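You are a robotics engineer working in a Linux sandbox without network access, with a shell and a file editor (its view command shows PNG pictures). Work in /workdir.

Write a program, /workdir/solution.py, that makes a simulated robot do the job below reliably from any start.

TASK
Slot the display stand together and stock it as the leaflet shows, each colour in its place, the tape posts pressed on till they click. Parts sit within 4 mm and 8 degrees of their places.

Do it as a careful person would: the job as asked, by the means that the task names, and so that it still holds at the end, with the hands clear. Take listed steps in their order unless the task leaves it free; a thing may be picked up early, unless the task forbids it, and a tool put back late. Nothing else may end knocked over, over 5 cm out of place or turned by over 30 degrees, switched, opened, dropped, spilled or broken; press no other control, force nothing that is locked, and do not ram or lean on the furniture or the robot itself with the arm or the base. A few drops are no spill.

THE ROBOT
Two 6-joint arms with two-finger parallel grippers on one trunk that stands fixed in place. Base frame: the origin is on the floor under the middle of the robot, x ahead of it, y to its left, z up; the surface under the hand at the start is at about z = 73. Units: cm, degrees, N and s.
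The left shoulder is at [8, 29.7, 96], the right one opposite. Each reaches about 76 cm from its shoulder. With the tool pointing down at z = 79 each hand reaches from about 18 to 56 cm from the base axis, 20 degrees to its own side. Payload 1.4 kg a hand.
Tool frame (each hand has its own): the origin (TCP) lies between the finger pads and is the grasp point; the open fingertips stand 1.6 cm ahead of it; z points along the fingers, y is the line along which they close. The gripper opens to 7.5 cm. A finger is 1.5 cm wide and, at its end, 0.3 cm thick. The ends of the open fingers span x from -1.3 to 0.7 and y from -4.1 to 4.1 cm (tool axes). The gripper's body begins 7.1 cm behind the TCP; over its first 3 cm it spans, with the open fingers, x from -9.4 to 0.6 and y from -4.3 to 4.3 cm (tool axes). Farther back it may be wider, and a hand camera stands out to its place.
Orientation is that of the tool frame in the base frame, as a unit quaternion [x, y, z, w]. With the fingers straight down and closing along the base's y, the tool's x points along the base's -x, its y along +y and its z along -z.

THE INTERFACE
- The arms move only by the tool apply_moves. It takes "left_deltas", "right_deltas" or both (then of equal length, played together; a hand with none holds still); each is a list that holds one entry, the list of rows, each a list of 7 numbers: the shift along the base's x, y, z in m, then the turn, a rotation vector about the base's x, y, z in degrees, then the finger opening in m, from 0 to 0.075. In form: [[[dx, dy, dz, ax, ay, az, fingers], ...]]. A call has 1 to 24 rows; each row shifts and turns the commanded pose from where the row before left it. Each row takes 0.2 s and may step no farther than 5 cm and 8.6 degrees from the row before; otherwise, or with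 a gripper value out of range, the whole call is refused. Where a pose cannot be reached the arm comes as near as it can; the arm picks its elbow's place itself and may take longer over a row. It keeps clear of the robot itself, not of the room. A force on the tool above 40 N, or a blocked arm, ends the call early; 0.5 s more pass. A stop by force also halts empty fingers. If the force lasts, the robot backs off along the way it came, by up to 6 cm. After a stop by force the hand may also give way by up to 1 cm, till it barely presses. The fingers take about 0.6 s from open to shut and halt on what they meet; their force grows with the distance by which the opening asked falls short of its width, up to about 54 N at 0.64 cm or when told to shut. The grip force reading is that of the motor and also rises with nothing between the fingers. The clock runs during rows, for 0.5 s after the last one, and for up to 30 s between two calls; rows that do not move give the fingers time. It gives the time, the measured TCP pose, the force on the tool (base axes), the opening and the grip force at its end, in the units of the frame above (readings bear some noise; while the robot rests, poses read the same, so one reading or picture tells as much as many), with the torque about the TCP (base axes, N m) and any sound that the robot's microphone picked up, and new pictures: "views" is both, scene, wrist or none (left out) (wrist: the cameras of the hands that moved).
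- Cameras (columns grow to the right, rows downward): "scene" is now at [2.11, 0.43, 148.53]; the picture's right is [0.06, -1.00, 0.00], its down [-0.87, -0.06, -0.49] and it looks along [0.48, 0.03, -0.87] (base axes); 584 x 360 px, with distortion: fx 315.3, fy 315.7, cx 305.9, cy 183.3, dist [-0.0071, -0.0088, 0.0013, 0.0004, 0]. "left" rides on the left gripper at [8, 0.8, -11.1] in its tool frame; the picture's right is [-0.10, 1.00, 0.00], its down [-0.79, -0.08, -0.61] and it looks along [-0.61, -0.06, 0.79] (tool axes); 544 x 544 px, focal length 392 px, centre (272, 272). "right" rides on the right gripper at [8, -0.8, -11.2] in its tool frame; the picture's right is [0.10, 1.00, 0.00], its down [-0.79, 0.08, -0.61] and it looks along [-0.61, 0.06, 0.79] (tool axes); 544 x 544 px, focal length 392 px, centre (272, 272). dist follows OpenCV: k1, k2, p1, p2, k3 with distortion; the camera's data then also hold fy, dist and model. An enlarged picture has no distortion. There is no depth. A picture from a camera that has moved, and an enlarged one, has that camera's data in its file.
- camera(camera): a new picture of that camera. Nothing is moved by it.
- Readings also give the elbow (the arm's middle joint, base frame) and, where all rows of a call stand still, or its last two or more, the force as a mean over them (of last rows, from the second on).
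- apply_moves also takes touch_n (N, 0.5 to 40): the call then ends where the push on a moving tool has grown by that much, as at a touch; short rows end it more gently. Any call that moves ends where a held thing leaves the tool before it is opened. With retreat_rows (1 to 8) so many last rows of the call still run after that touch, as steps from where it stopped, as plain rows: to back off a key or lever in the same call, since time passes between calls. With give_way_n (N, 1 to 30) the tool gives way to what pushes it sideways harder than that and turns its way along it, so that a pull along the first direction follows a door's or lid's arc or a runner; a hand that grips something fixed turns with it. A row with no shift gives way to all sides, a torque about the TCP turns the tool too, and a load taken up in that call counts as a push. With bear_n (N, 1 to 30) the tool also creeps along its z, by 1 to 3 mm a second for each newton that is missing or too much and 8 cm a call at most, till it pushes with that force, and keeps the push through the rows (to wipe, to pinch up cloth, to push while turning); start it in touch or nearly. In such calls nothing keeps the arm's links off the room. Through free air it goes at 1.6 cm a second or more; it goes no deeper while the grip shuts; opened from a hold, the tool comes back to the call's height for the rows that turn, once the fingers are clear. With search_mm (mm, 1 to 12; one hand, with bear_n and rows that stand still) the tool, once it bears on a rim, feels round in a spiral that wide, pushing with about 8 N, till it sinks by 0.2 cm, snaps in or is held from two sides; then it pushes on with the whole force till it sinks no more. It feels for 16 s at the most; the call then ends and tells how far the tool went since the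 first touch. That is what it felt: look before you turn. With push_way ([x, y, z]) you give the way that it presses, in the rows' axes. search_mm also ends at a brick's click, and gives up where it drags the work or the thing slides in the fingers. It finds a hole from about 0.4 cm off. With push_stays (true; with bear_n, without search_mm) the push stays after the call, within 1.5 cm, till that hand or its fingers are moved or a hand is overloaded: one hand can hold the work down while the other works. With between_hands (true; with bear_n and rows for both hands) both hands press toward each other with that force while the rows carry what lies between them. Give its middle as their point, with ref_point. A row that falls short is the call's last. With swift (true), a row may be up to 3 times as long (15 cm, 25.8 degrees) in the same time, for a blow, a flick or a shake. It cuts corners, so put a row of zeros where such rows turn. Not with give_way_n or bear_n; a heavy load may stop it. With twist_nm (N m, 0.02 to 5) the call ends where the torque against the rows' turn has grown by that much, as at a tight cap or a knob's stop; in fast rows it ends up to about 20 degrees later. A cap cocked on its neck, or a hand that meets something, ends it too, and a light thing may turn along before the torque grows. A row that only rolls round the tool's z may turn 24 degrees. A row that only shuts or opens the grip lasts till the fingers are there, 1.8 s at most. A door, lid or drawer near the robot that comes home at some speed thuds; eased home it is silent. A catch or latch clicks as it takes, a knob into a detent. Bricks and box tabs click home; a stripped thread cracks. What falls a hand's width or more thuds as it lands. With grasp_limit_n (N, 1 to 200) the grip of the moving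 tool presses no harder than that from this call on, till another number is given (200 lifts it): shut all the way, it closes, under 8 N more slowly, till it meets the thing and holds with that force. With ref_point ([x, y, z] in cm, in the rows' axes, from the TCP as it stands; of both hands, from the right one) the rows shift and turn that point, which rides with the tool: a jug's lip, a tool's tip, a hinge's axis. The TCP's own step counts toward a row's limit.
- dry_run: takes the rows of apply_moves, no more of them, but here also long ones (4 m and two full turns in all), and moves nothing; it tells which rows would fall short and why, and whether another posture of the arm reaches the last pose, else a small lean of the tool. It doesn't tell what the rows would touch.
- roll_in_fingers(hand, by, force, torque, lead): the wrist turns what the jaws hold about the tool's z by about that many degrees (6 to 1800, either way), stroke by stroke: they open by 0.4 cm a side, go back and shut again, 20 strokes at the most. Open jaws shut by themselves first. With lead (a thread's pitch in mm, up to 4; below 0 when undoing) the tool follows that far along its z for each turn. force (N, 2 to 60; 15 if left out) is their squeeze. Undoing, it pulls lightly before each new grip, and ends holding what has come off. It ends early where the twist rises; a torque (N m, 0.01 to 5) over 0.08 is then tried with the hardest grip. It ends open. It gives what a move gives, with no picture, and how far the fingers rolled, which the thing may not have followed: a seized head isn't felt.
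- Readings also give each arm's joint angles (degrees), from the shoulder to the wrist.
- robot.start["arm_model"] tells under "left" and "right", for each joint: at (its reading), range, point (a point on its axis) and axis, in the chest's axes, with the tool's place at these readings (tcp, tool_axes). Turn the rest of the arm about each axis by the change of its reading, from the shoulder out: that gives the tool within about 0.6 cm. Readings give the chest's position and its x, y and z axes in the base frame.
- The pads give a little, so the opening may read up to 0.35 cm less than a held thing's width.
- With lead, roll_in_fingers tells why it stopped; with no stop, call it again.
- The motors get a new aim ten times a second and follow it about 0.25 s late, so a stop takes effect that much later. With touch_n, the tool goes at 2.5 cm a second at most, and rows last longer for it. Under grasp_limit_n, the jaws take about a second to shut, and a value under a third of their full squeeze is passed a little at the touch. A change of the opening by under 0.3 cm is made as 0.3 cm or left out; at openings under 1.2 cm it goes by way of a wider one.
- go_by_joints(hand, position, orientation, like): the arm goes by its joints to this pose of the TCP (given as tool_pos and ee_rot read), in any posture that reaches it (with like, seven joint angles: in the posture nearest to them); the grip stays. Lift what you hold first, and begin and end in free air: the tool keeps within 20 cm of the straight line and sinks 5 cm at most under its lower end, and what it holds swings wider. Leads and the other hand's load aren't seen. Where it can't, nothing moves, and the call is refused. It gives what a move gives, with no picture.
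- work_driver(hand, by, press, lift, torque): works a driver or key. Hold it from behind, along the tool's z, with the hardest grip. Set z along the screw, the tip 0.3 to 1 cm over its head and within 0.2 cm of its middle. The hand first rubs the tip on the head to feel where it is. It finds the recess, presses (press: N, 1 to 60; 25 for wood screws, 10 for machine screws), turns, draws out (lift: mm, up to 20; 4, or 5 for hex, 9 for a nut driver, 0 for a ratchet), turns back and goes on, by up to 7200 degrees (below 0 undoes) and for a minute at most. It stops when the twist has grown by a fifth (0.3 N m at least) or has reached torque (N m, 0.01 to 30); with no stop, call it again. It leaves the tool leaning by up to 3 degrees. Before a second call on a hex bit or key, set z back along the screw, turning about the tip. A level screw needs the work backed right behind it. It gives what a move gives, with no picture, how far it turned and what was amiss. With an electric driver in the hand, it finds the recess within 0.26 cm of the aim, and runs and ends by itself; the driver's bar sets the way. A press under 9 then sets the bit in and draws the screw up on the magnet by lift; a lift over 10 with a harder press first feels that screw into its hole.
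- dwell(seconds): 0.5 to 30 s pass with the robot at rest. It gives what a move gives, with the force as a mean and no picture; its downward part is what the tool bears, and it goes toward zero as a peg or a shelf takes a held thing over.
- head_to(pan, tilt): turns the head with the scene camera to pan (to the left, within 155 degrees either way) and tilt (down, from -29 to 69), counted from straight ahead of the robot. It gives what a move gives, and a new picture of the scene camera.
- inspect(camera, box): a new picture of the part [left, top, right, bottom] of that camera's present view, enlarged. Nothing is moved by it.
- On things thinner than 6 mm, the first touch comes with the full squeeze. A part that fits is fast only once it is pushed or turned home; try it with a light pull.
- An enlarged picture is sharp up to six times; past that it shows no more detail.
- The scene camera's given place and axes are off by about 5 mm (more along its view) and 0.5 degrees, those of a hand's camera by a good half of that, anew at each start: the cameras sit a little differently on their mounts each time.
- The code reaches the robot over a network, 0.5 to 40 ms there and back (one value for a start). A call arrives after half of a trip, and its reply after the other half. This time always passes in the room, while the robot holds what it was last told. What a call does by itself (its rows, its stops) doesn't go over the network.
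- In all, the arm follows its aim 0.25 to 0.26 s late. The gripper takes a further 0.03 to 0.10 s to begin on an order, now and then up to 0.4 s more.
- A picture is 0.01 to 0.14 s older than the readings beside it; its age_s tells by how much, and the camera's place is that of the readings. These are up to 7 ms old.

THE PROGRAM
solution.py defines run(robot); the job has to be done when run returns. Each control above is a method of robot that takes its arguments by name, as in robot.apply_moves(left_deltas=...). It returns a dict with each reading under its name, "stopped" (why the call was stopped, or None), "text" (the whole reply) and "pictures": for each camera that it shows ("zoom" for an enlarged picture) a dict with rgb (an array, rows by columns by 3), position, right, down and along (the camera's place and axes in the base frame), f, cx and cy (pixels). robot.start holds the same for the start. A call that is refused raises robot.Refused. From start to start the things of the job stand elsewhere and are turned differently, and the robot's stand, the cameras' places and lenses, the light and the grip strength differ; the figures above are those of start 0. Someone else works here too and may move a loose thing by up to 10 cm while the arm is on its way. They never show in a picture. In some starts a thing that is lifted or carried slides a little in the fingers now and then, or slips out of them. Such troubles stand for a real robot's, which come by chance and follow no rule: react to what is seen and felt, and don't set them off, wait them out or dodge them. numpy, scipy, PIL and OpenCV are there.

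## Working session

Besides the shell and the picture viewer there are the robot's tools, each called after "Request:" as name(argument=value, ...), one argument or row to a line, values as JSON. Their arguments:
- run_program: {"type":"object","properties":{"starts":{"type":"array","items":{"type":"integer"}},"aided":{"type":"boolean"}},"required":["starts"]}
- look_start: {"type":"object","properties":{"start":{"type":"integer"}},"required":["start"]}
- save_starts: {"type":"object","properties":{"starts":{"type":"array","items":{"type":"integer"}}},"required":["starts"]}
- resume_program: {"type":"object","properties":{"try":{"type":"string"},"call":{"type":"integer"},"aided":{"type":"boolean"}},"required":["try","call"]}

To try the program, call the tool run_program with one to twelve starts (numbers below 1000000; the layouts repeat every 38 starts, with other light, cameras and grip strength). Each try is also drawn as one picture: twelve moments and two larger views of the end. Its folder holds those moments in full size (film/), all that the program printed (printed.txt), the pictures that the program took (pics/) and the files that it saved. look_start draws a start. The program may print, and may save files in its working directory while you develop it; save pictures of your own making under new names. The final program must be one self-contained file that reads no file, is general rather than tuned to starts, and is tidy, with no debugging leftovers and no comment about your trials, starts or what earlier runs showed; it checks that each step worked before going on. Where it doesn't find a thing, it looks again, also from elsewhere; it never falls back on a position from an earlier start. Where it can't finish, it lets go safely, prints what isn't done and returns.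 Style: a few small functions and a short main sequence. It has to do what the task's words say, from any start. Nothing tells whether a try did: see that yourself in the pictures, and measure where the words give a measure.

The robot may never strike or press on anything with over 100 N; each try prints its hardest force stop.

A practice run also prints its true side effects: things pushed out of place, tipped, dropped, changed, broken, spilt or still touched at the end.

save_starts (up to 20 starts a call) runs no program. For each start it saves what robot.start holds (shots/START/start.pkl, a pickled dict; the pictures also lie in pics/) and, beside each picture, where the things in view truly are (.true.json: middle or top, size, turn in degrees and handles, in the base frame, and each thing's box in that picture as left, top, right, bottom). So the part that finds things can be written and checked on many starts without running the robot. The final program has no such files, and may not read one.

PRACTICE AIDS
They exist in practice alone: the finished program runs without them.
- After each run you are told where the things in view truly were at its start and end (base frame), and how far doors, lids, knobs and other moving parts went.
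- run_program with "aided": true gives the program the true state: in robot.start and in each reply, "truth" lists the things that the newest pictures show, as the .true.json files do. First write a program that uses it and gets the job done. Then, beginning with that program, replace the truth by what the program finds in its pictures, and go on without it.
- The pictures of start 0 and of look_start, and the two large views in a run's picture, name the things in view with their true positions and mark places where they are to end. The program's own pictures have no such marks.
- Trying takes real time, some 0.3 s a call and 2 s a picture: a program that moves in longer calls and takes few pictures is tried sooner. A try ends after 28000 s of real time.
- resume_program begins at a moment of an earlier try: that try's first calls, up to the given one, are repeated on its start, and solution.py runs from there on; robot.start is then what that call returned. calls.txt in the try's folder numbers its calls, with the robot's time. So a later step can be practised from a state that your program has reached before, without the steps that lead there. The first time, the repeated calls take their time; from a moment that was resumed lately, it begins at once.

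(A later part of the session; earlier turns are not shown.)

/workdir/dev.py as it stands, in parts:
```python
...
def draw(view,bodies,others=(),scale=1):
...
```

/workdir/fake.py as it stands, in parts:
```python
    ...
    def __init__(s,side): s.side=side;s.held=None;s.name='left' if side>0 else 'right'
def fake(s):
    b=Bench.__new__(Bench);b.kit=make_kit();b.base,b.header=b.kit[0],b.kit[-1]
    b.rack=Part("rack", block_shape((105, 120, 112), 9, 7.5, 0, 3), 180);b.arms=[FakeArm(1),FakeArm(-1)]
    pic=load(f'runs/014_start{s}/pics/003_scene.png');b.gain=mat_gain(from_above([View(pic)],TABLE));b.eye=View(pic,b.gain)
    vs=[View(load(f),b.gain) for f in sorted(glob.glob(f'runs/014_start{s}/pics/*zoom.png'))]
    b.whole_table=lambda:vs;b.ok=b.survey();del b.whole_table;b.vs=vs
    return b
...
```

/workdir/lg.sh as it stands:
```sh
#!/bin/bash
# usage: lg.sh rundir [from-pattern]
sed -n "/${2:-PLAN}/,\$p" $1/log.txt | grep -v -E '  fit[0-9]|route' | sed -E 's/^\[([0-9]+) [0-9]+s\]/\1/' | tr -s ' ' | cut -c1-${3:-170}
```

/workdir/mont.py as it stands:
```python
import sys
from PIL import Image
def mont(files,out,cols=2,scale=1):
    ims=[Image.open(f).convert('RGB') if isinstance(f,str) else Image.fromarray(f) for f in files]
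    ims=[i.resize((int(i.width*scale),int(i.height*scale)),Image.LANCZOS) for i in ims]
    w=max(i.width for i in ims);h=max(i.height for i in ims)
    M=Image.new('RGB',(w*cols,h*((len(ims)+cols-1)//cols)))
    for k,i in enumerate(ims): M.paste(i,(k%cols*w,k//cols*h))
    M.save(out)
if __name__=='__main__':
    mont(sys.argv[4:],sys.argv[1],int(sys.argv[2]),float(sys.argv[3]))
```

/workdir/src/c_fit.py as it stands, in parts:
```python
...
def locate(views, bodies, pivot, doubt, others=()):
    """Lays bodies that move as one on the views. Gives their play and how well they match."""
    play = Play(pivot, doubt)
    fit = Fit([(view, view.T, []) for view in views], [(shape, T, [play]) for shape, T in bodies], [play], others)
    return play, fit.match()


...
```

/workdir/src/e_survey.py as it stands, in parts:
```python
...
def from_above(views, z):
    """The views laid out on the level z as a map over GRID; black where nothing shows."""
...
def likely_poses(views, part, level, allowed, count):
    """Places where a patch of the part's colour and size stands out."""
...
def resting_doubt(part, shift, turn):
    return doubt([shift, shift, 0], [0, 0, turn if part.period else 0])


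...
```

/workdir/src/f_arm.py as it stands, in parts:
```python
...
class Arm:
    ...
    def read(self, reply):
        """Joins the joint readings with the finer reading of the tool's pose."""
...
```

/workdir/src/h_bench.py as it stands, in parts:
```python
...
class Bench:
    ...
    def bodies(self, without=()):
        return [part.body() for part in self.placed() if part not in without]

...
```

```bash
cd /workdir && mkdir -p bak && cp -r src bak/src_038
for s in 3 5 29; do echo == $s; tail -1 runs/038_start$s/log.txt; grep -c gauge runs/038_start$s/log.txt; grep -E 'STOP|!|SOUND' runs/038_start$s/log.txt | cut -c1-150; done; ./lg.sh runs/038_start3 'mount right side' 190 | grep -v -E '> (pick|fit_in)' | head -64
```

```text
== 3
[1768 1577s] > back_off
332
[506 427s] SOUND heard: snap
[552 466s] SOUND heard: snap
[595 502s] SOUND heard: snap
[708 590s] ! pick Trouble the purple roll isn't where it was
[708 590s] ! mount Trouble the purple roll isn't where it was
[921 783s] ! pick Trouble the orange stamp isn't where it was
[921 783s] ! mount Trouble the orange stamp isn't where it was
[930 790s] ! pick Trouble the orange stamp isn't where it was
[930 790s] ! mount Trouble the orange stamp isn't where it was
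[939 797s] ! pick Trouble the orange stamp isn't where it was
[939 797s] ! mount Trouble the orange stamp isn't where it was
[948 804s] ! pick Trouble the orange stamp isn't where it was
[948 804s] ! mount Trouble the orange stamp isn't where it was
[1235 1073s] ! fit_in Trouble can't see the header over the stand
[1235 1073s] ! mount Trouble can't see the header over the stand
[1393 1209s] ! fit_in Trouble the header won't go in
[1393 1209s] ! mount Trouble the header won't go in
[1432 1241s] ! fit_in Trouble can't see the header over the stand
[1432 1241s] ! mount Trouble can't see the header over the stand
[1604 1425s] ! fit_in Trouble the header won't go in
[1604 1425s] ! mount Trouble the header won't go in
[1768 1577s] ! fit_in Trouble the header won't go in
[1768 1577s] ! mount Trouble the header won't go in
== 5
[1217 987s] look 3s
180
[632 491s] SOUND heard: snap
[675 524s] SOUND heard: snap
[722 558s] SOUND heard: snap
== 29
[1274 1047s] look 3s
185
[39 51s] ! pick Trouble the green jar isn't where it was
[39 51s] ! set_aside Trouble the green jar isn't where it was
[581 459s] SOUND heard: snap
[597 473s] ! pick Trouble the middle post isn't where it was
[597 473s] ! mount Trouble the middle post isn't where it was
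[607 481s] ! pick Trouble the middle post isn't where it was
[607 481s] ! mount Trouble the middle post isn't where it was
[617 490s] ! pick Trouble the middle post isn't where it was
[617 490s] ! mount Trouble the middle post isn't where it was
[661 523s] SOUND heard: snap
[710 558s] SOUND heard: snap
[727 573s] ! pick Trouble the teal roll isn't where it was
[727 573s] ! mount Trouble the teal roll isn't where it was
[740 584s] ! pick Trouble the teal roll isn't where it was
[740 584s] ! mount Trouble the teal roll isn't where it was
[1050 840s] ! fit_in Trouble can't see the blue jar over the stand
[1050 840s] ! mount Trouble can't see the blue jar over the stand
191 > mount right side
201 < pick left worth 0.96 lean 40 width 0.53
206 < gauge 2 #36 m0.87 [[0.49, 0.44, 3.31], [0.48, 0.28, 3.4]] rot [ 0.54 -0.41 -0.69] 
209 < aim 2 [[0.16, -0.21, 1.8], [0.15, -0.22, 2.38]]
211 < gauge 2 #37 m0.89 [[0.05, -0.31, 1.82], [0.03, -0.41, 2.44]] rot [ 0.32 -2.65 -0.41] 
216 < aim 5 [[0.13, -0.23, 1.75], [0.12, -0.21, 2.32]]
219 < gauge 2 #38 m0.88 [[-0.08, -0.01, 1.18], [-0.09, 0.06, 1.56]] rot [ 0.35 -1.61 0.28] 
220 < bear_down 1 F=0.0 [[-0.11, 0.08, 0.31], [-0.11, 0.09, 0.15]]
222 < gauge 2 #39 m0.88 [[-0.06, 0.03, 0.29], [-0.06, 0.05, 0.23]] rot [0.11 0.27 0.11] 
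223 < bear_down 1 F=0.0 [[0.01, -0.04, 0.08], [0.01, 0.0, 0.13]]
225 < gauge 2 #40 m0.89 [[0.02, 0.01, 0.11], [0.02, 0.06, 0.17]] rot [ 0.23 -0.26 0.2 ] 
236 look 4s
236 > mount left side
244 < pick left worth 0.80 lean 35 width 0.53
251 < gauge 2 #44 m0.93 [[0.24, 0.45, 3.22], [0.24, 0.44, 3.31]] rot [ 0.58 -0.41 -0.05] 
254 < aim 2 [[0.38, -0.05, 1.72], [0.37, -0.09, 2.28]]
256 < gauge 2 #45 m0.89 [[0.3, -0.14, 1.73], [0.29, -0.31, 2.3]] rot [ 0.08 -2.42 -0.68] 
258 < aim 2 [[0.3, -0.11, 1.65], [0.29, -0.12, 2.2]]
261 < gauge 2 #46 m0.92 [[-0.05, 0.02, 1.11], [-0.05, -0.03, 1.4]] rot [ 0.17 -1.21 -0.18] 
262 < bear_down 1 F=0.0 [[-0.11, 0.1, 0.44], [-0.11, 0.08, 0.42]]
264 < gauge 2 #47 m0.91 [[-0.04, 0.04, 0.49], [-0.04, 0.03, 0.5]] rot [ 0.17 -0.07 -0.01] 
265 < bear_down 1 F=0.0 [[0.03, 0.05, 0.1], [0.03, 0.06, 0.11]]
267 < gauge 2 #48 m0.93 [[0.01, 0.02, 0.12], [0.01, -0.01, 0.09]] rot [ 0.04 0.12 -0.15] 
278 look 4s
278 > mount white shelf
285 < pick right worth 1.11 lean 15 width 4.9
294 < gauge 2 #52 m0.79 [[0.2, -0.36, 2.67], [0.2, -0.4, 2.52]] rot [-0.41 -0.26 -0.01] left side[ 0.01 -1.55] right side[-0.01 -1.36]
297 < aim 2 [[0.08, -0.03, 1.41], [0.02, -0.07, 1.72]]
299 < gauge 2 #53 m0.80 [[0.26, -0.21, 1.39], [0.21, -0.34, 1.56]] rot [ 0.58 -0.37 -0.16] left side[ 0.02 -2.76] right side[ 0.04 -0.48]
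306 < aim 7 [[0.18, 0.16, 1.41], [0.12, 0.03, 1.77]]
309 < gauge 2 #54 m0.79 [[0.16, 0.14, 0.96], [0.11, -0.21, 1.06]] rot [0.3 0.56 0.03] left side[-0.02 -3.24] right side[0.05 3.04]
310 < bear_down 1 F=0.0 [[0.16, 0.12, 0.81], [0.14, -0.23, 1.01]]
312 < gauge 2 #55 m0.80 [[0.14, 0.14, 0.96], [0.09, -0.22, 0.98]] rot [0.06 0.42 0.01] left side[-0.02 -3.3 ] right side[0.04 3.04]
314 < bear_down 2 F=1.4 [[0.23, 0.12, 0.87], [0.23, -0.24, 1.05]]
316 < gauge 2 #56 m0.80 [[0.15, 0.18, 0.95], [0.12, -0.19, 0.97]] rot [ 0.05 0.07 -0.02] left side[-0.02 -3.27] right side[0.04 2.92]
318 < bear_down 2 F=2.0 [[0.17, 0.17, 0.81], [0.14, -0.2, 1.07]]
320 < gauge 2 #57 m0.80 [[0.17, 0.19, 0.95], [0.12, -0.16, 0.98]] rot [ 0.06 -0.19 -0.06] left side[-0.02 -2.9 ] right side[0.03 2.9 ]
322 < bear_down 2 F=2.6 [[0.14, 0.32, 0.25], [0.02, -0.04, 0.7]]
324 < gauge 2 #58 m0.79 [[0.02, 0.23, 0.99], [0.03, -0.04, 0.0]] rot [-2.95 -0.09 0.09] left side[-0.01 -1.59] right side[0.02 2.42]
325 < bear_down 1 F=0.0 [[0.09, 0.38, 0.74], [0.1, 0.13, 0.23]]
327 < gauge 2 #59 m0.79 [[0.08, 0.25, 0.98], [0.03, -0.04, 0.02]] rot [-2.89 -0.22 0.15] left side[-0.02 -3.39] right side[0. 0.74]
329 < bear_down 2 F=1.4 [[0.06, 0.32, 0.69], [0.0, 0.06, 0.26]]
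331 < gauge 2 #60 m0.79 [[0.08, 0.26, 0.94], [0.07, 0.04, -0.0]] rot [-2.84 -0.25 0.08] left side[-0.02 -3.32] right side[0.01 0.17]
333 < bear_down 2 F=2.0 [[0.1, 0.27, 0.68], [0.11, 0.06, 0.22]]
335 < gauge 2 #61 m0.79 [[0.16, 0.29, 0.94], [0.05, 0.04, 0.0]] rot [-2.84 -0.11 0.09] left side[-0.02 -3.35] right side[0. 0.24]
337 < bear_down 2 F=2.6 [[0.07, 0.39, 0.63], [-0.06, 0.17, 0.28]]
339 < gauge 2 #62 m0.79 [[0.09, 0.31, 0.98], [0.06, 0.04, 0.01]] rot [-2.92 -0.13 0.11] left side[-0.03 -3.5 ] right side[0.01 0.79]
342 < aim 2 [[0.1, 0.26, 1.41], [0.15, 0.0, 1.87]]
344 < gauge 2 #63 m0.77 [[0.16, 0.31, 1.39], [0.22, -0.05, 1.82]] rot [ 1.36 0.24 -0.18] left side[-0.02 -3.15] right side[0.03 2.96]
346 < aim 2 [[0.15, 0.12, 1.4], [0.19, -0.24, 1.76]]
349 < gauge 2 #64 m0.78 [[-0.06, -0.01, 0.87], [0.02, -0.4, 1.02]] rot [ 0.49 0.43 -0.15] left side[-0.02 -3.23] right side[0.03 3.07]
350 < bear_down 1 F=0.0 [[0.04, 0.11, 0.45], [0.11, -0.27, 0.91]]
352 < gauge 2 #65 m0.79 [[0.01, 0.02, 0.41], [-0.01, -0.19, 0.99]] rot [1.79 0.1 0.06] left side[-0.02 -3.4 ] right side[0.01 0.12]
353 < bear_down 1 F=0.0 [[0.0, 0.04, 0.06], [0.02, -0.17, 0.79]]
355 < gauge 2 #66 m0.79 [[0.02, 0.08, -0.03], [0.03, -0.12, 0.96]] rot [ 2.99 -0.18 0.11] left side[-0.03 -3.43] right side[-0.01 -0.46]
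356 < bear_down 1 F=0.0 [[0.02, 0.1, -0.03], [-0.03, -0.09, 0.94]]
358 < gauge 2 #67 m0.79 [[0.03, 0.08, -0.03], [0.05, -0.1, 0.96]] rot [ 3. -0.22 0.13] left side[-0.02 -3.17] right side[-0.01 -0.61]
360 < bear_down 2 F=1.4 [[-0.05, -0.06, -0.38], [-0.03, -0.23, 0.45]]
362 < gauge 2 #68 m0.76 [[-0.51, 0.21, 0.3], [-0.01, -0.04, 0.03]] rot [-0.74 -0.18 -0.49] left side[0.04 0.67] right side[0.02 3.4 ]
375 look 5s
375 > mount pink shelf
388 < pick right worth 1.06 lean 25 width 4.9
394 < gauge 2 #72 m0.94 [[0.15, -0.48, 2.75], [0.17, -0.5, 2.66]] rot [-0.29 -0.71 -0.02] left side[-0. -0.17] right side[-0.03 -0.25]
397 < aim 2 [[0.05, 0.17, 1.5], [0.04, 0.15, 1.83]]
```

View /workdir/runs/038_start5/film.png

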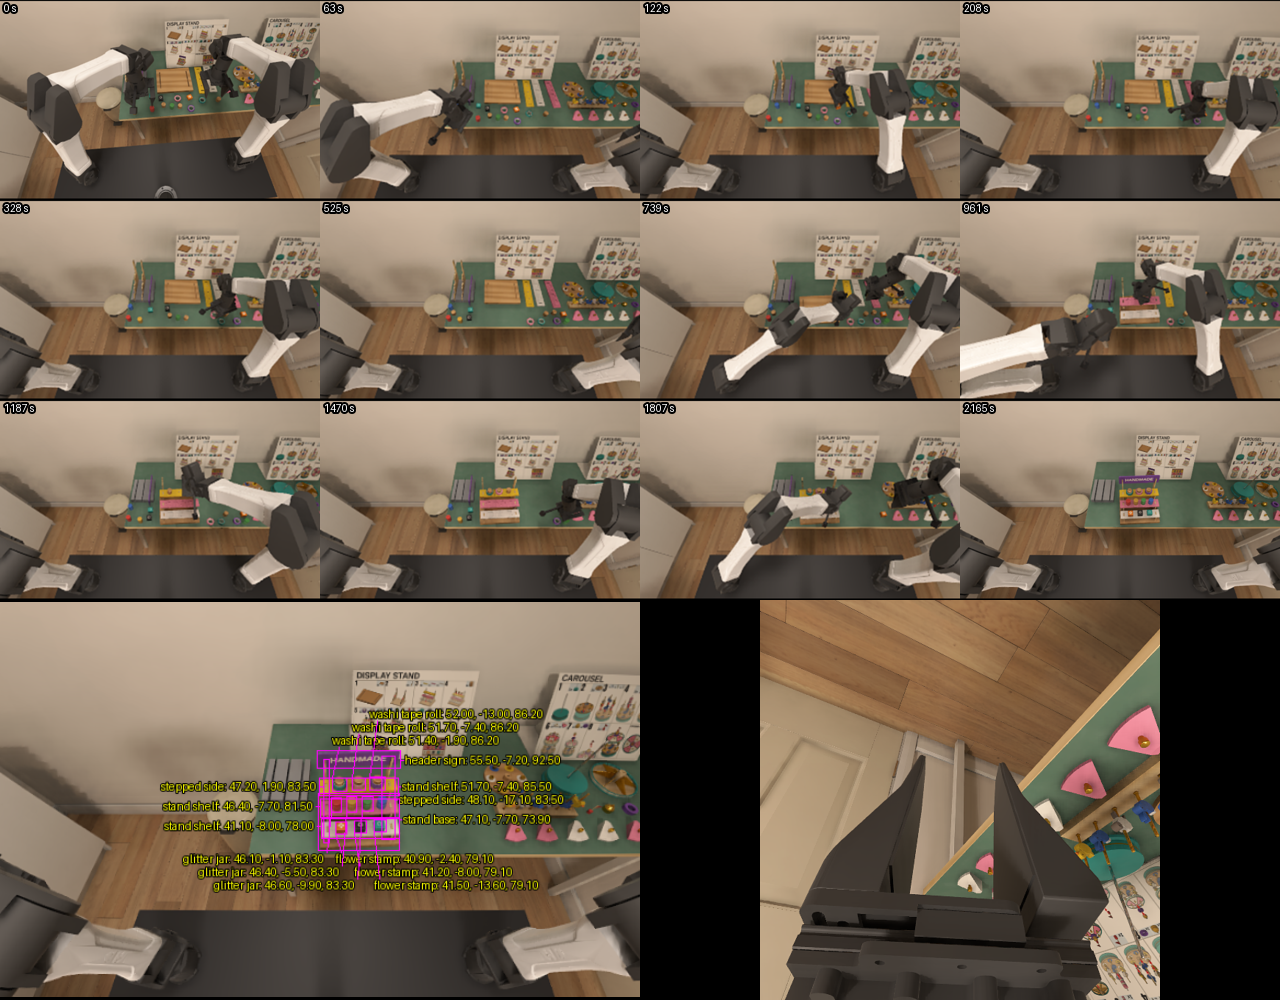

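```bash
cd /workdir && ./lg.sh runs/038_start3 'mount pink shelf' 170 | grep -E 'gauge' | head -14 | cut -c1-150 | sed -n '3,4p;9,12p'; ./lg.sh runs/038_start3 'mount header' 170 | grep -v -E '> (pick|fit_in)|bear' | head -34; for s in 5 29; do echo == $s; ./lg.sh runs/038_start$s 'mount header' 170 | grep -v -E '> (pick|fit_in)|bear' | head -24; done
```

```text
410 < gauge 2 #74 m0.95 [[-0.05, -0.04, 0.86], [-0.08, -0.09, 0.95]] rot [0.28 0.61 0.13] left side[-0. 0.28] right side[-0.01 0.6 ]
413 < gauge 2 #75 m0.95 [[-0.09, -0.04, 0.26], [-0.04, -0.05, 0.14]] rot [-0.35 0.95 -0.03] left side[0.01 1.74] right side[-0.01 1.65]
461 < gauge 2 #83 m0.90 [[0.2, -0.03, -0.03], [-0.01, -0.03, 0.0]] rot [0.08 0.21 0.3 ] left side[-0.03 -1.11] right side[ 0.01 -0.94]
489 < gauge 2 #87 m0.92 [[0.04, 0.42, 2.88]] rot [-0.46 0.44 0.09] yellow shelf[0.04 0.01]
494 < gauge 2 #88 m0.96 [[-0.04, -0.06, 1.38]] rot [ 0.04 0.12 -0.52] yellow shelf[ 0.03 -0.02]
500 < gauge 2 #89 m0.95 [[-0.01, 0.02, 0.79]] rot [0.3 1.01 0.19] yellow shelf[ 0.01 -0.04]
1075 > mount header
1085 < pick left worth 0.66 lean 60 width 0.51
1093 < gauge 2 #196 m0.85 [[-0.55, 0.13, 5.31], [-0.36, 0.18, 5.07]] rot [0.79 1.8 0.55] left side[0. 0.08] right side[0. 0.25]
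1096 < aim 2 [[-0.08, 0.02, 4.45], [-0.14, 0.08, 4.84]]
1098 < gauge 2 #197 m0.85 [[-0.02, 0.07, 4.52], [-0.1, 0.09, 4.96]] rot [-1.25 0.92 -0.18] left side[0.01 0.23] right side[-0. 0.2]
1113 < aim 15 [[-0.02, 0.03, 4.36], [-0.03, 0.04, 4.55]]
1116 < gauge 2 #198 m0.84 [[-0.04, -0.0, 3.41], [-0.11, 0.05, 3.56]] rot [-0.39 0.95 -0.19] left side[ 0. -0.15] right side[-0. 0.01]
1119 < gauge 2 #199 m0.83 [[-0.68, -0.03, 2.11], [-0.64, 0.06, 1.91]] rot [0.6 1.91 0.11] left side[ 0. -0.9] right side[-0.02 -0.6 ]
1122 < aim 2 [[0.08, -0.01, 4.33], [0.05, 0.08, 4.58]]
1124 < gauge 2 #200 m0.84 [[0.03, 0.45, 4.38], [0.1, 0.52, 4.73]] rot [-1.02 0.34 0.21] left side[ 0. -0.11] right side[-0. 0.11]
1132 < aim 8 [[0.02, -0.02, 4.2], [-0.0, 0.05, 4.44]]
1135 < gauge 2 #201 m0.84 [[0.07, -0.02, 3.94], [0.01, 0.04, 4.14]] rot [-0.58 0.4 -0.14] left side[-0. 0.01] right side[0. 0.23]
1138 < gauge 2 #202 m0.83 [[-0.27, 0.1, 3.21], [-0.3, 0.11, 3.06]] rot [ 0.54 1.1 -0.16] left side[ 0. -1.23] right side[-0.03 -1.28]
1141 < gauge 2 #203 m0.83 [[-0.54, 0.13, 2.55], [-0.52, 0.13, 2.07]] rot [1.49 1.56 0.01] left side[-0.01 -1.62] right side[-0.02 -1.71]
1144 < aim 2 [[0.15, -0.07, 4.12], [0.11, -0.07, 4.53]]
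1146 < gauge 2 #204 m0.80 [[0.05, -0.23, 4.15], [0.31, -0.13, 3.74]] rot [ 1.37 0.1 -0.2 ] left side[0. 0.67] right side[0.05 1.25]
1160 < aim 14 [[0.01, 0.04, 4.39], [0.33, 0.14, 4.73]]
1163 < gauge 2 #205 m0.80 [[-0.09, -0.12, 3.66], [0.15, -0.09, 3.67]] rot [0.06 1.65 0.15] left side[0. 0.33] right side[0.04 0.72]
1166 < gauge 2 #206 m0.79 [[-0.23, 0.02, 3.6], [-0.4, 0.03, 3.47]] rot [ 0.53 1.43 -0.91] left side[ 0. -0.] right side[0.03 0.23]
1169 < gauge 2 #207 m0.80 [[-0.18, 0.08, 2.85], [-0.35, 0.08, 2.5]] rot [ 1.19 1.41 -0.81] left side[-0. -0.31] right side[ 0.02 -0.17]
1172 < gauge 2 #208 m0.78 [[-0.34, 0.0, 2.29], [-0.64, 0.03, 1.85]] rot [ 1.35 1.07 -0.81] left side[-0. 0.04] right side[0.03 0.35]
1175 < gauge 2 #209 m0.80 [[-0.23, -0.04, 1.92], [-0.41, -0.04, 1.68]] rot [ 0.72 1.53 -0.53] left side[0.02 1.34] right side[0.05 1.56]
1178 < gauge 2 #210 m0.80 [[-0.22, -0.08, 1.92], [-0.54, -0.07, 1.85]] rot [ 0.22 1.16 -0.98] left side[0.02 1.69] right side[0.05 1.89]
1182 < gauge 2 #211 m0.80 [[-0.13, -0.05, 1.89], [-0.45, -0.1, 2.01]] rot [-0.31 1.15 -0.86] left side[0.02 2.16] right side[0.06 2.21]
1186 < gauge 2 #212 m0.79 [[-0.05, -0.02, 1.87], [-0.29, -0.11, 2.04]] rot [-0.47 1.13 -0.43] left side[0.02 2.23] right side[0.06 2.17]
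1190 < gauge 2 #213 m0.82 [[-0.11, -0.08, 1.95], [-0.31, -0.12, 1.97]] rot [-0.14 0.14 0.03] left side[0.03 2.32] right side[0.05 2.39]
1193 < aim 2 [[-0.02, -0.02, 4.59], [-0.25, -0.06, 4.83]]
1195 < gauge 2 #214 m0.81 [[0.29, 0.39, 4.26], [0.94, 0.14, 4.97]] rot [-2.08 2.19 1.72] left side[0.07 2.33] right side[-0.01 1.1 ]
1196 < aim 1 [[-0.01, -0.04, 4.15], [0.07, -0.28, 4.46]]
1199 < gauge 2 #215 m0.80 [[0.02, 0.04, 3.9], [0.15, -0.23, 4.08]] rot [-0.49 1.09 0.2 ] left side[0.07 2.43] right side[-0.01 1.12]
1202 < gauge 2 #216 m0.80 [[-0.16, 0.39, 3.29], [0.01, 0.09, 2.77]] rot [1.79 1.56 0.4 ] left side[0.07 0.74] right side[-0.06 -0.96]
1205 < gauge 2 #217 m0.80 [[-0.4, 0.3, 2.26], [-0.13, 0.09, 1.39]] rot [2.68 2.43 0.6 ] left side[0.07 1.03] right side[-0.04 -0.49]
1208 < gauge 2 #218 m0.82 [[-0.31, 0.05, 1.76], [-0.48, 0.02, 1.54]] rot [ 0.56 0.93 -0.9 ] left side[0.06 1. ] right side[-0.03 -0.08]
1211 < gauge 2 #219 m0.80 [[0.23, 0.47, 1.45], [0.45, 0.85, 0.69]] rot [ 1.49 -1.4 -0.47] left side[0.06 1.09] right side[-0.04 0.05]
== 5
1164 > mount header
1177 < pick left worth 0.20 lean 65 width 0.5
1184 < gauge 2 #206 m0.80 [[0.33, 0.18, 5.29], [0.61, 0.24, 5.12]] rot [0.57 0.1 0.91] left side[-0. -0.2] right side[ 0. -0.09]
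1187 < aim 2 [[0.09, 0.0, 3.63], [0.17, 0.05, 3.81]]
1189 < gauge 2 #207 m0.83 [[-0.04, 0.15, 3.47], [0.05, 0.18, 3.56]] rot [-0.31 0.54 0.23] left side[-0.01 -0.11] right side[0.01 0.05]
1193 < aim 4 [[0.06, 0.0, 4.35], [0.13, 0.03, 4.62]]
1196 < gauge 2 #208 m0.80 [[0.08, -0.04, 4.36], [0.17, -0.02, 4.64]] rot [-0.8 -0.19 0.25] left side[-0.01 -0.39] right side[-0. -0.31]
1199 < gauge 2 #209 m0.85 [[-0.24, 0.07, 2.69], [0.33, 0.14, 2.08]] rot [1.73 1.78 1.68] left side[-0.01 -1.73] right side[-0.02 -1.82]
1202 < gauge 2 #210 m0.85 [[0.01, 0.09, 2.38], [0.29, 0.12, 1.77]] rot [1.83 0.14 0.88] left side[-0.01 -1.36] right side[-0.02 -1.5 ]
1205 < gauge 2 #211 m0.85 [[-0.01, 0.07, 1.19], [0.19, 0.08, 0.51]] rot [ 2.05 -0.08 0.53] left side[-0.02 -2.03] right side[-0.03 -2.18]
1208 < gauge 2 #212 m0.85 [[0.07, -0.07, 0.04], [0.16, -0.01, 0.12]] rot [-0.19 -1.4 0.13] left side[-0.01 -0.76] right side[-0. -0.58]
1217 look 3s
== 29
1211 > mount header
1223 < pick left worth 0.10 lean 65 width 0.51
1230 < gauge 2 #208 m0.82 [[-0.16, -0.15, 6.49], [0.0, -0.04, 6.46]] rot [ 0.13 -0.63 0.39] left side[-0. -0.44] right side[-0. -0.05]
1233 < aim 2 [[-0.22, -0.15, 3.89], [-0.25, -0.04, 4.29]]
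1235 < gauge 2 #209 m0.83 [[-0.17, 0.51, 4.05], [-0.41, 0.44, 4.08]] rot [-0.2 0.91 -0.45] left side[0.01 1.23] right side[0.01 0.99]
1239 < aim 4 [[-0.02, 0.04, 3.59], [-0.18, -0.03, 3.83]]
1242 < gauge 2 #210 m0.87 [[-0.02, -0.38, 3.29], [-0.1, -0.31, 3.75]] rot [-1.32 0.86 -0.21] left side[ 0. -0.35] right side[-0.01 -0.17]
1245 < gauge 2 #211 m0.85 [[-0.05, -0.15, 3.06], [0.01, -0.02, 3.32]] rot [-0.81 0.1 0.11] left side[ 0.01 -0.25] right side[-0.01 0.1 ]
1248 < gauge 2 #212 m0.89 [[-0.3, 0.05, 2.04], [0.01, 0.1, 1.67]] rot [1.13 0.21 0.94] left side[-0.02 -1.68] right side[-0.02 -1.63]
1251 < gauge 2 #213 m0.87 [[-0.25, 0.03, 2.04], [0.1, 0.1, 1.63]] rot [1.25 0.25 0.93] left side[-0.02 -1.83] right side[-0.02 -1.68]
1255 < gauge 2 #214 m0.85 [[0.07, 0.08, 2.19], [0.06, 0.16, 1.76]] rot [ 1.37 -1.01 0.01] left side[-0.02 -2.6 ] right side[-0.04 -2.46]
1259 < gauge 2 #215 m0.85 [[-0.0, 0.04, 1.52], [0.17, 0.1, 0.95]] rot [ 1.74 -1.18 0.36] left side[-0.03 -2.91] right side[-0.03 -2.88]
1262 < gauge 2 #216 m0.86 [[0.05, 0.01, 0.9], [0.16, 0.08, 0.43]] rot [ 1.43 -1.5 0.23] left side[-0.02 -2.82] right side[-0.03 -2.69]
1265 < gauge 2 #217 m0.88 [[0.06, -0.02, 0.07], [0.17, 0.05, 0.03]] rot [ 0.16 -1.67 0.12] left side[-0.03 -3.02] right side[-0.03 -2.81]
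1274 look 3s
```

```bash
cd /workdir && grep -B2 "! pick" runs/038_start3/log.txt | grep fit | cut -c1-130 | head -6; grep -B2 "! pick" runs/038_start29/log.txt | grep fit | cut -c1-130; grep -B3 "! fit_in" runs/038_start29/log.txt | cut -c1-100; cat runs/038_start14/log.txt | cut -c1-150; ls runs/038_start14/pics | head -30 | tr '\n' ' '
```

```text
[707 590s]   fit122 sight 0.1s m=0.91 m0=0.00 n=163 [-0.03 -0.11  0.4  -0.69  0.48 -0.01]
[708 590s]   fit123 look_at 0.0s m=0.31 m0=0.31 n=163 [-0.22  0.48  0.    0.    0.    0.  ]
[920 783s]   fit161 sight 0.2s m=0.93 m0=0.97 n=320 [-0.01  0.08 -0.02 -0.15  0.36 -0.25]
[921 783s]   fit162 look_at 0.0s m=0.44 m0=0.44 n=81 [-0.   -0.01  0.    0.    0.    0.12]
[929 790s]   fit164 sight 0.1s m=0.93 m0=0.96 n=321 [-0.    0.05 -0.03 -0.16  0.3  -0.3 ]
[930 790s]   fit165 look_at 0.0s m=0.33 m0=0.33 n=81 [-0.06 -0.01  0.    0.    0.   -0.85]
[38 51s]   fit11 sight 0.1s m=0.73 m0=0.98 n=587 [-0.06  0.17 -0.07 -0.03  0.06  0.04]
[39 51s]   fit12 look_at 0.0s m=0.00 m0=0.00 n=126 [0. 0. 0. 0. 0. 0.]
[596 472s]   fit98 sight 0.1s m=0.87 m0=0.00 n=351 [-0.05 -0.06  0.06 -0.    0.42 -0.08]
[597 473s]   fit99 look_at 0.0s m=0.34 m0=0.34 n=115 [-0.07  0.07  0.    0.    0.    0.  ]
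[606 480s]   fit101 sight 0.1s m=0.86 m0=0.00 n=357 [-0.03 -0.03  0.07  0.01  0.25 -0.09]
[607 481s]   fit102 look_at 0.0s m=0.38 m0=0.38 n=115 [-0.05  0.05  0.    0.    0.    0.  ]
[616 489s]   fit104 sight 0.1s m=0.87 m0=0.00 n=358 [-0.02 -0.03  0.05 -0.03  0.17 -0.05]
[617 490s]   fit105 look_at 0.0s m=0.30 m0=0.30 n=115 [-0.08  0.08  0.    0.    0.    0.  ]
[726 573s]   fit121 sight 0.1s m=0.31 m0=0.00 n=395 [-0.   -0.31  0.17 -0.01  0.38  0.24]
[727 573s]   fit122 look_at 0.0s m=0.10 m0=0.10 n=163 [-0.13 -0.22  0.    0.    0.    0.  ]
[739 583s]   fit124 sight 0.2s m=0.27 m0=0.00 n=388 [-0.13 -0.27 -0.25 -0.29 -0.09  0.26]
[740 584s]   fit125 look_at 0.1s m=0.08 m0=0.08 n=164 [-0.21 -0.23  0.    0.    0.    0.  ]
[1048 838s] < bear_down 1 F=0.0 [[-0.07, -0.01, -0.02]]
[1050 840s]   fit177 gauge 0.6s m=0.93 m0=0.48 n=1000 [-0.14  0.12  0.22 -0.45 -0.14  0.01] [ 0.07  
[1050 840s]   fit178 gauge 0.6s m=0.92 m0=0.47 n=1008 [-0.16  0.12  0.22 -0.46 -0.17  0.  ] [ 0.06  
[1050 840s] ! fit_in Trouble can't see the blue jar over the stand
[9 4s]   fit1 level 0.1s m=0.99 m0=0.99 n=508 [ 0.24 -0.01 -0.33  0.52 -0.17  0.17]
[9 8s]   fit2 find_rack 0.2s m=0.78 m0=0.78 n=504 [-0.01 -0.01  0.    0.03  0.    0.  ]
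[9 8s]   fit3 find_rack 0.2s m=0.78 m0=0.78 n=467 [0.03 0.02 0.   0.22 0.   0.11]
[15 20s]   fit4 level 0.1s m=0.98 m0=0.98 n=511 [-0.    0.    0.    0.04 -0.    0.02]
[21 31s]   fit5 level 0.1s m=0.98 m0=0.98 n=498 [-0.01  0.    0.01  0.02  0.01  0.01]
000_left.json 000_left.png 000_right.json 000_right.png 000_scene.json 000_scene.png 003_scene.json 003_scene.png 004_zoom.json 004_zoom.png 005_zoom.json 005_zoom.png 006_zoom.json 006_zoom.png 007_zoom.json 007_zoom.png 008_zoom.json 008_zoom.png 009_zoom.json 009_zoom.png 010_zoom.json 010_zoom.png 012_zoom.json 012_zoom.png 013_zoom.json 013_zoom.png 014_zoom.json 014_zoom.png 015_zoom.json 015_zoom.png 
```

```bash
cd /workdir && python3 mont.py pics/a.png 3 0.75 runs/038_start3/fit/{123,165}.jpg runs/038_start29/fit/{099,121,122}.jpg && python3 mont.py pics/b.png 1 0.75 runs/038_start29/fit/177.jpg && python3 - <<'E'
from PIL import Image
a=Image.open('/workdir/pics/a.png');b=Image.open('/workdir/pics/b.png');w=a.width//3
a.paste(b.crop((b.width//2,0,b.width,b.height)),(2*w,a.height//2));a.save('/workdir/pics/a.png')
E
```

```text
(no output)
```

View /workdir/pics/a.png

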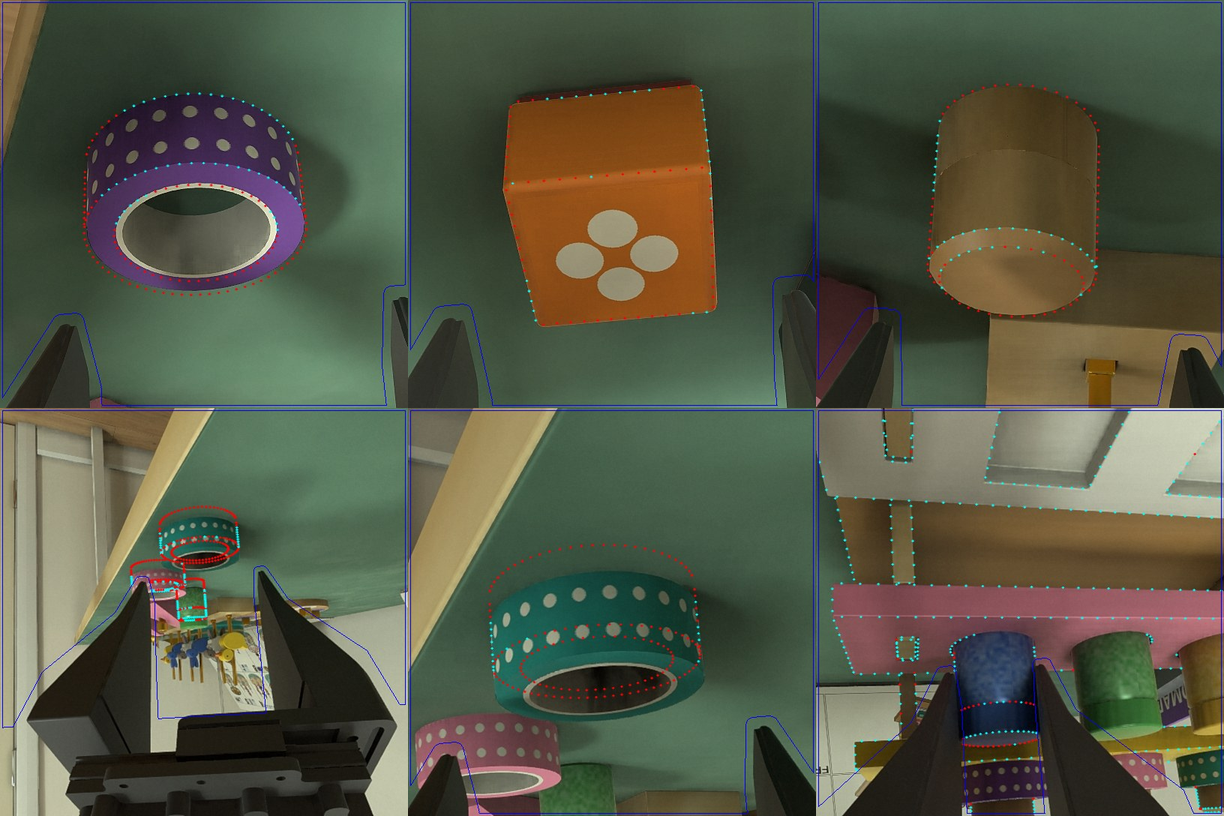

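```bash
cd /workdir && python3 - <<'E'
s=open('fake.py').read()
s=s.replace("def fake(s):","def fake(s,run='014'):").replace("runs/014_start{s}","runs/{run}_start{s}").replace("sorted(glob.glob(f'runs/{run}_start{s}/pics/*zoom.png'))","sorted(glob.glob(f'runs/{run}_start{s}/pics/*zoom.png'))[:6 if run!='014' else 99]")
open('fake.py','w').write(s)
E
grep inspect runs/038_start14/text.txt | head -7; ls runs/014_start14/pics | tr '\n' ' '; python3 - <<'E'
import os;os.chdir('/workdir')
exec(open('fake.py').read())
b=fake(14,'038');print(b.ok,[p.name for p in b.kit if p.T is None])
ims=[draw(v,b.bodies()) for v in b.vs]
mont(ims,'pics/a.png',3,.72)
E
```

```text
4 inspect {'camera': 'scene', 'box': [116, 69, 310, 189]} 
5 inspect {'camera': 'scene', 'box': [116, 180, 310, 300]} 
6 inspect {'camera': 'scene', 'box': [227, 69, 421, 189]} 
7 inspect {'camera': 'scene', 'box': [227, 180, 421, 300]} 
8 inspect {'camera': 'scene', 'box': [338, 69, 532, 189]} 
9 inspect {'camera': 'scene', 'box': [338, 180, 532, 300]} 
10 inspect {'camera': 'scene', 'box': [116, 69, 310, 189]} 
000_left.json 000_left.png 000_right.json 000_right.png 000_scene.json 000_scene.png 003_scene.json 003_scene.png 004_zoom.json 004_zoom.png 005_zoom.json 005_zoom.png 006_zoom.json 006_zoom.png 007_zoom.json 007_zoom.png 008_zoom.json 008_zoom.png 009_zoom.json 009_zoom.png False ['black stamp']
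```

View /workdir/pics/a.png

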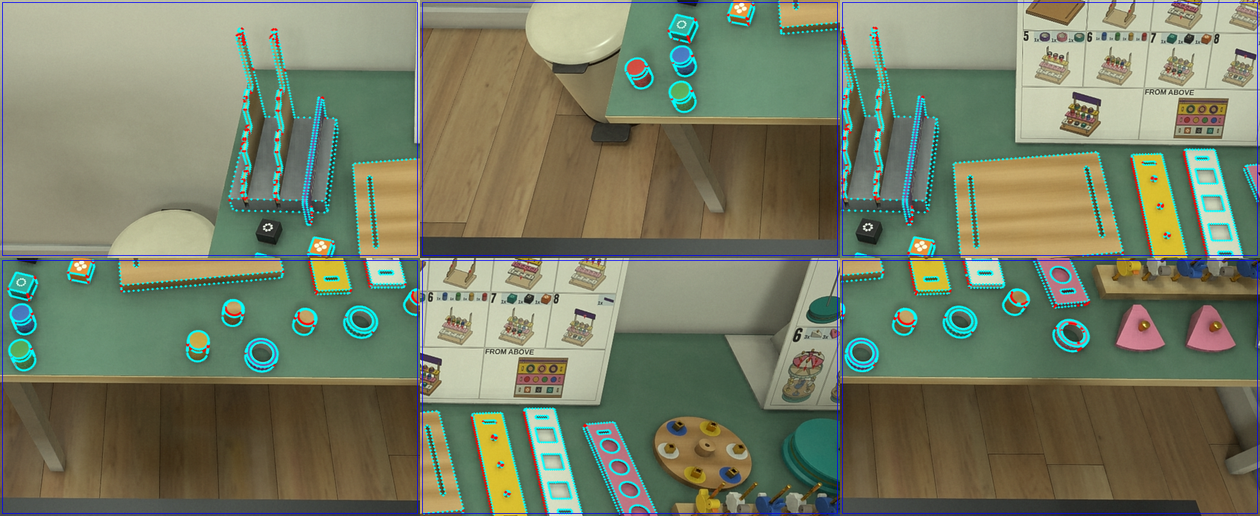

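```bash
cd /workdir && cat > t29.py <<'E'
exec(open('fake.py').read())
_loc=locate
for s,run in[(14,'038'),(14,'014'),(5,'038'),(3,'038'),(29,'038')]:
    b=fake(s,run);p=[q for q in b.kit if q.name=='black stamp'][0]
    print(s,run,b.gain)
    for sc,T in likely_poses(b.vs,p,TABLE,1.0,3):
        pl,m=locate(b.vs,[(p.shape,T)],T[:3,3],resting_doubt(p,.5,9));
        v=from_above(b.vs,75.3);c=np.rint((T[:2,3]-GRID[0,0])/CELL).astype(int)
        print('  ',round(sc,2),T[:2,3],round(m,2),np.median(v[c[0]-5:c[0]+6,c[1]-5:c[1]+6].reshape(-1,3),0))
E
python3 t29.py
```

```text
14 038 [1.11 1.17 1.08]
   0.63 [33.   28.75] 0.4 [51.76 51.17 43.23]
   0.53 [19.25 45.75] 0.37 [57.04 60.   56.29]
   0.51 [54.   20.75] 0.15 [38.41 45.93 38.82]
14 014 [1.11 1.17 1.08]
   0.63 [33.  28.5] 0.27 [51.96 51.48 43.42]
   0.52 [54. 21.] 0.9 [40.58 47.09 41.23]
   0.42 [59.5 14. ] 0.4 [64.07 71.94 67.18]
5 038 [1.11 1.24 1.25]
   0.53 [33.  26.5] 0.16 [52.6  50.22 42.07]
   0.4 [ 45.5 -64. ] 0.23 [nan nan nan]
   0.37 [18.5  45.25] 0.03 [50.34 51.84 46.1 ]
3 038 [1.37 1.41 1.3 ]
   0.56 [36.75 28.5 ] 0.93 [57.93 60.54 56.45]
   0.47 [19.25 41.25] 0.43 [57.75 60.57 56.92]
   0.46 [19.25 45.75] 0.39 [62.63 65.69 62.06]
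29 038 [1.23 1.35 1.33]
   0.54 [57.5  30.25] 0.95 [51.94 53.96 48.94]
   0.52 [34.25 33.25] 0.47 [62.24 60.99 51.55]
   0.4 [ 49.75 -49.  ] 0.24 [57.39 70.67 55.3 ]
numpy/_core/fromnumeric.py:3860: RuntimeWarning: Mean of empty slice.
  return _methods._mean(a, axis=axis, dtype=dtype,
numpy/_core/_methods.py:136: RuntimeWarning: invalid value encountered in divide
  ret = um.true_divide(
```

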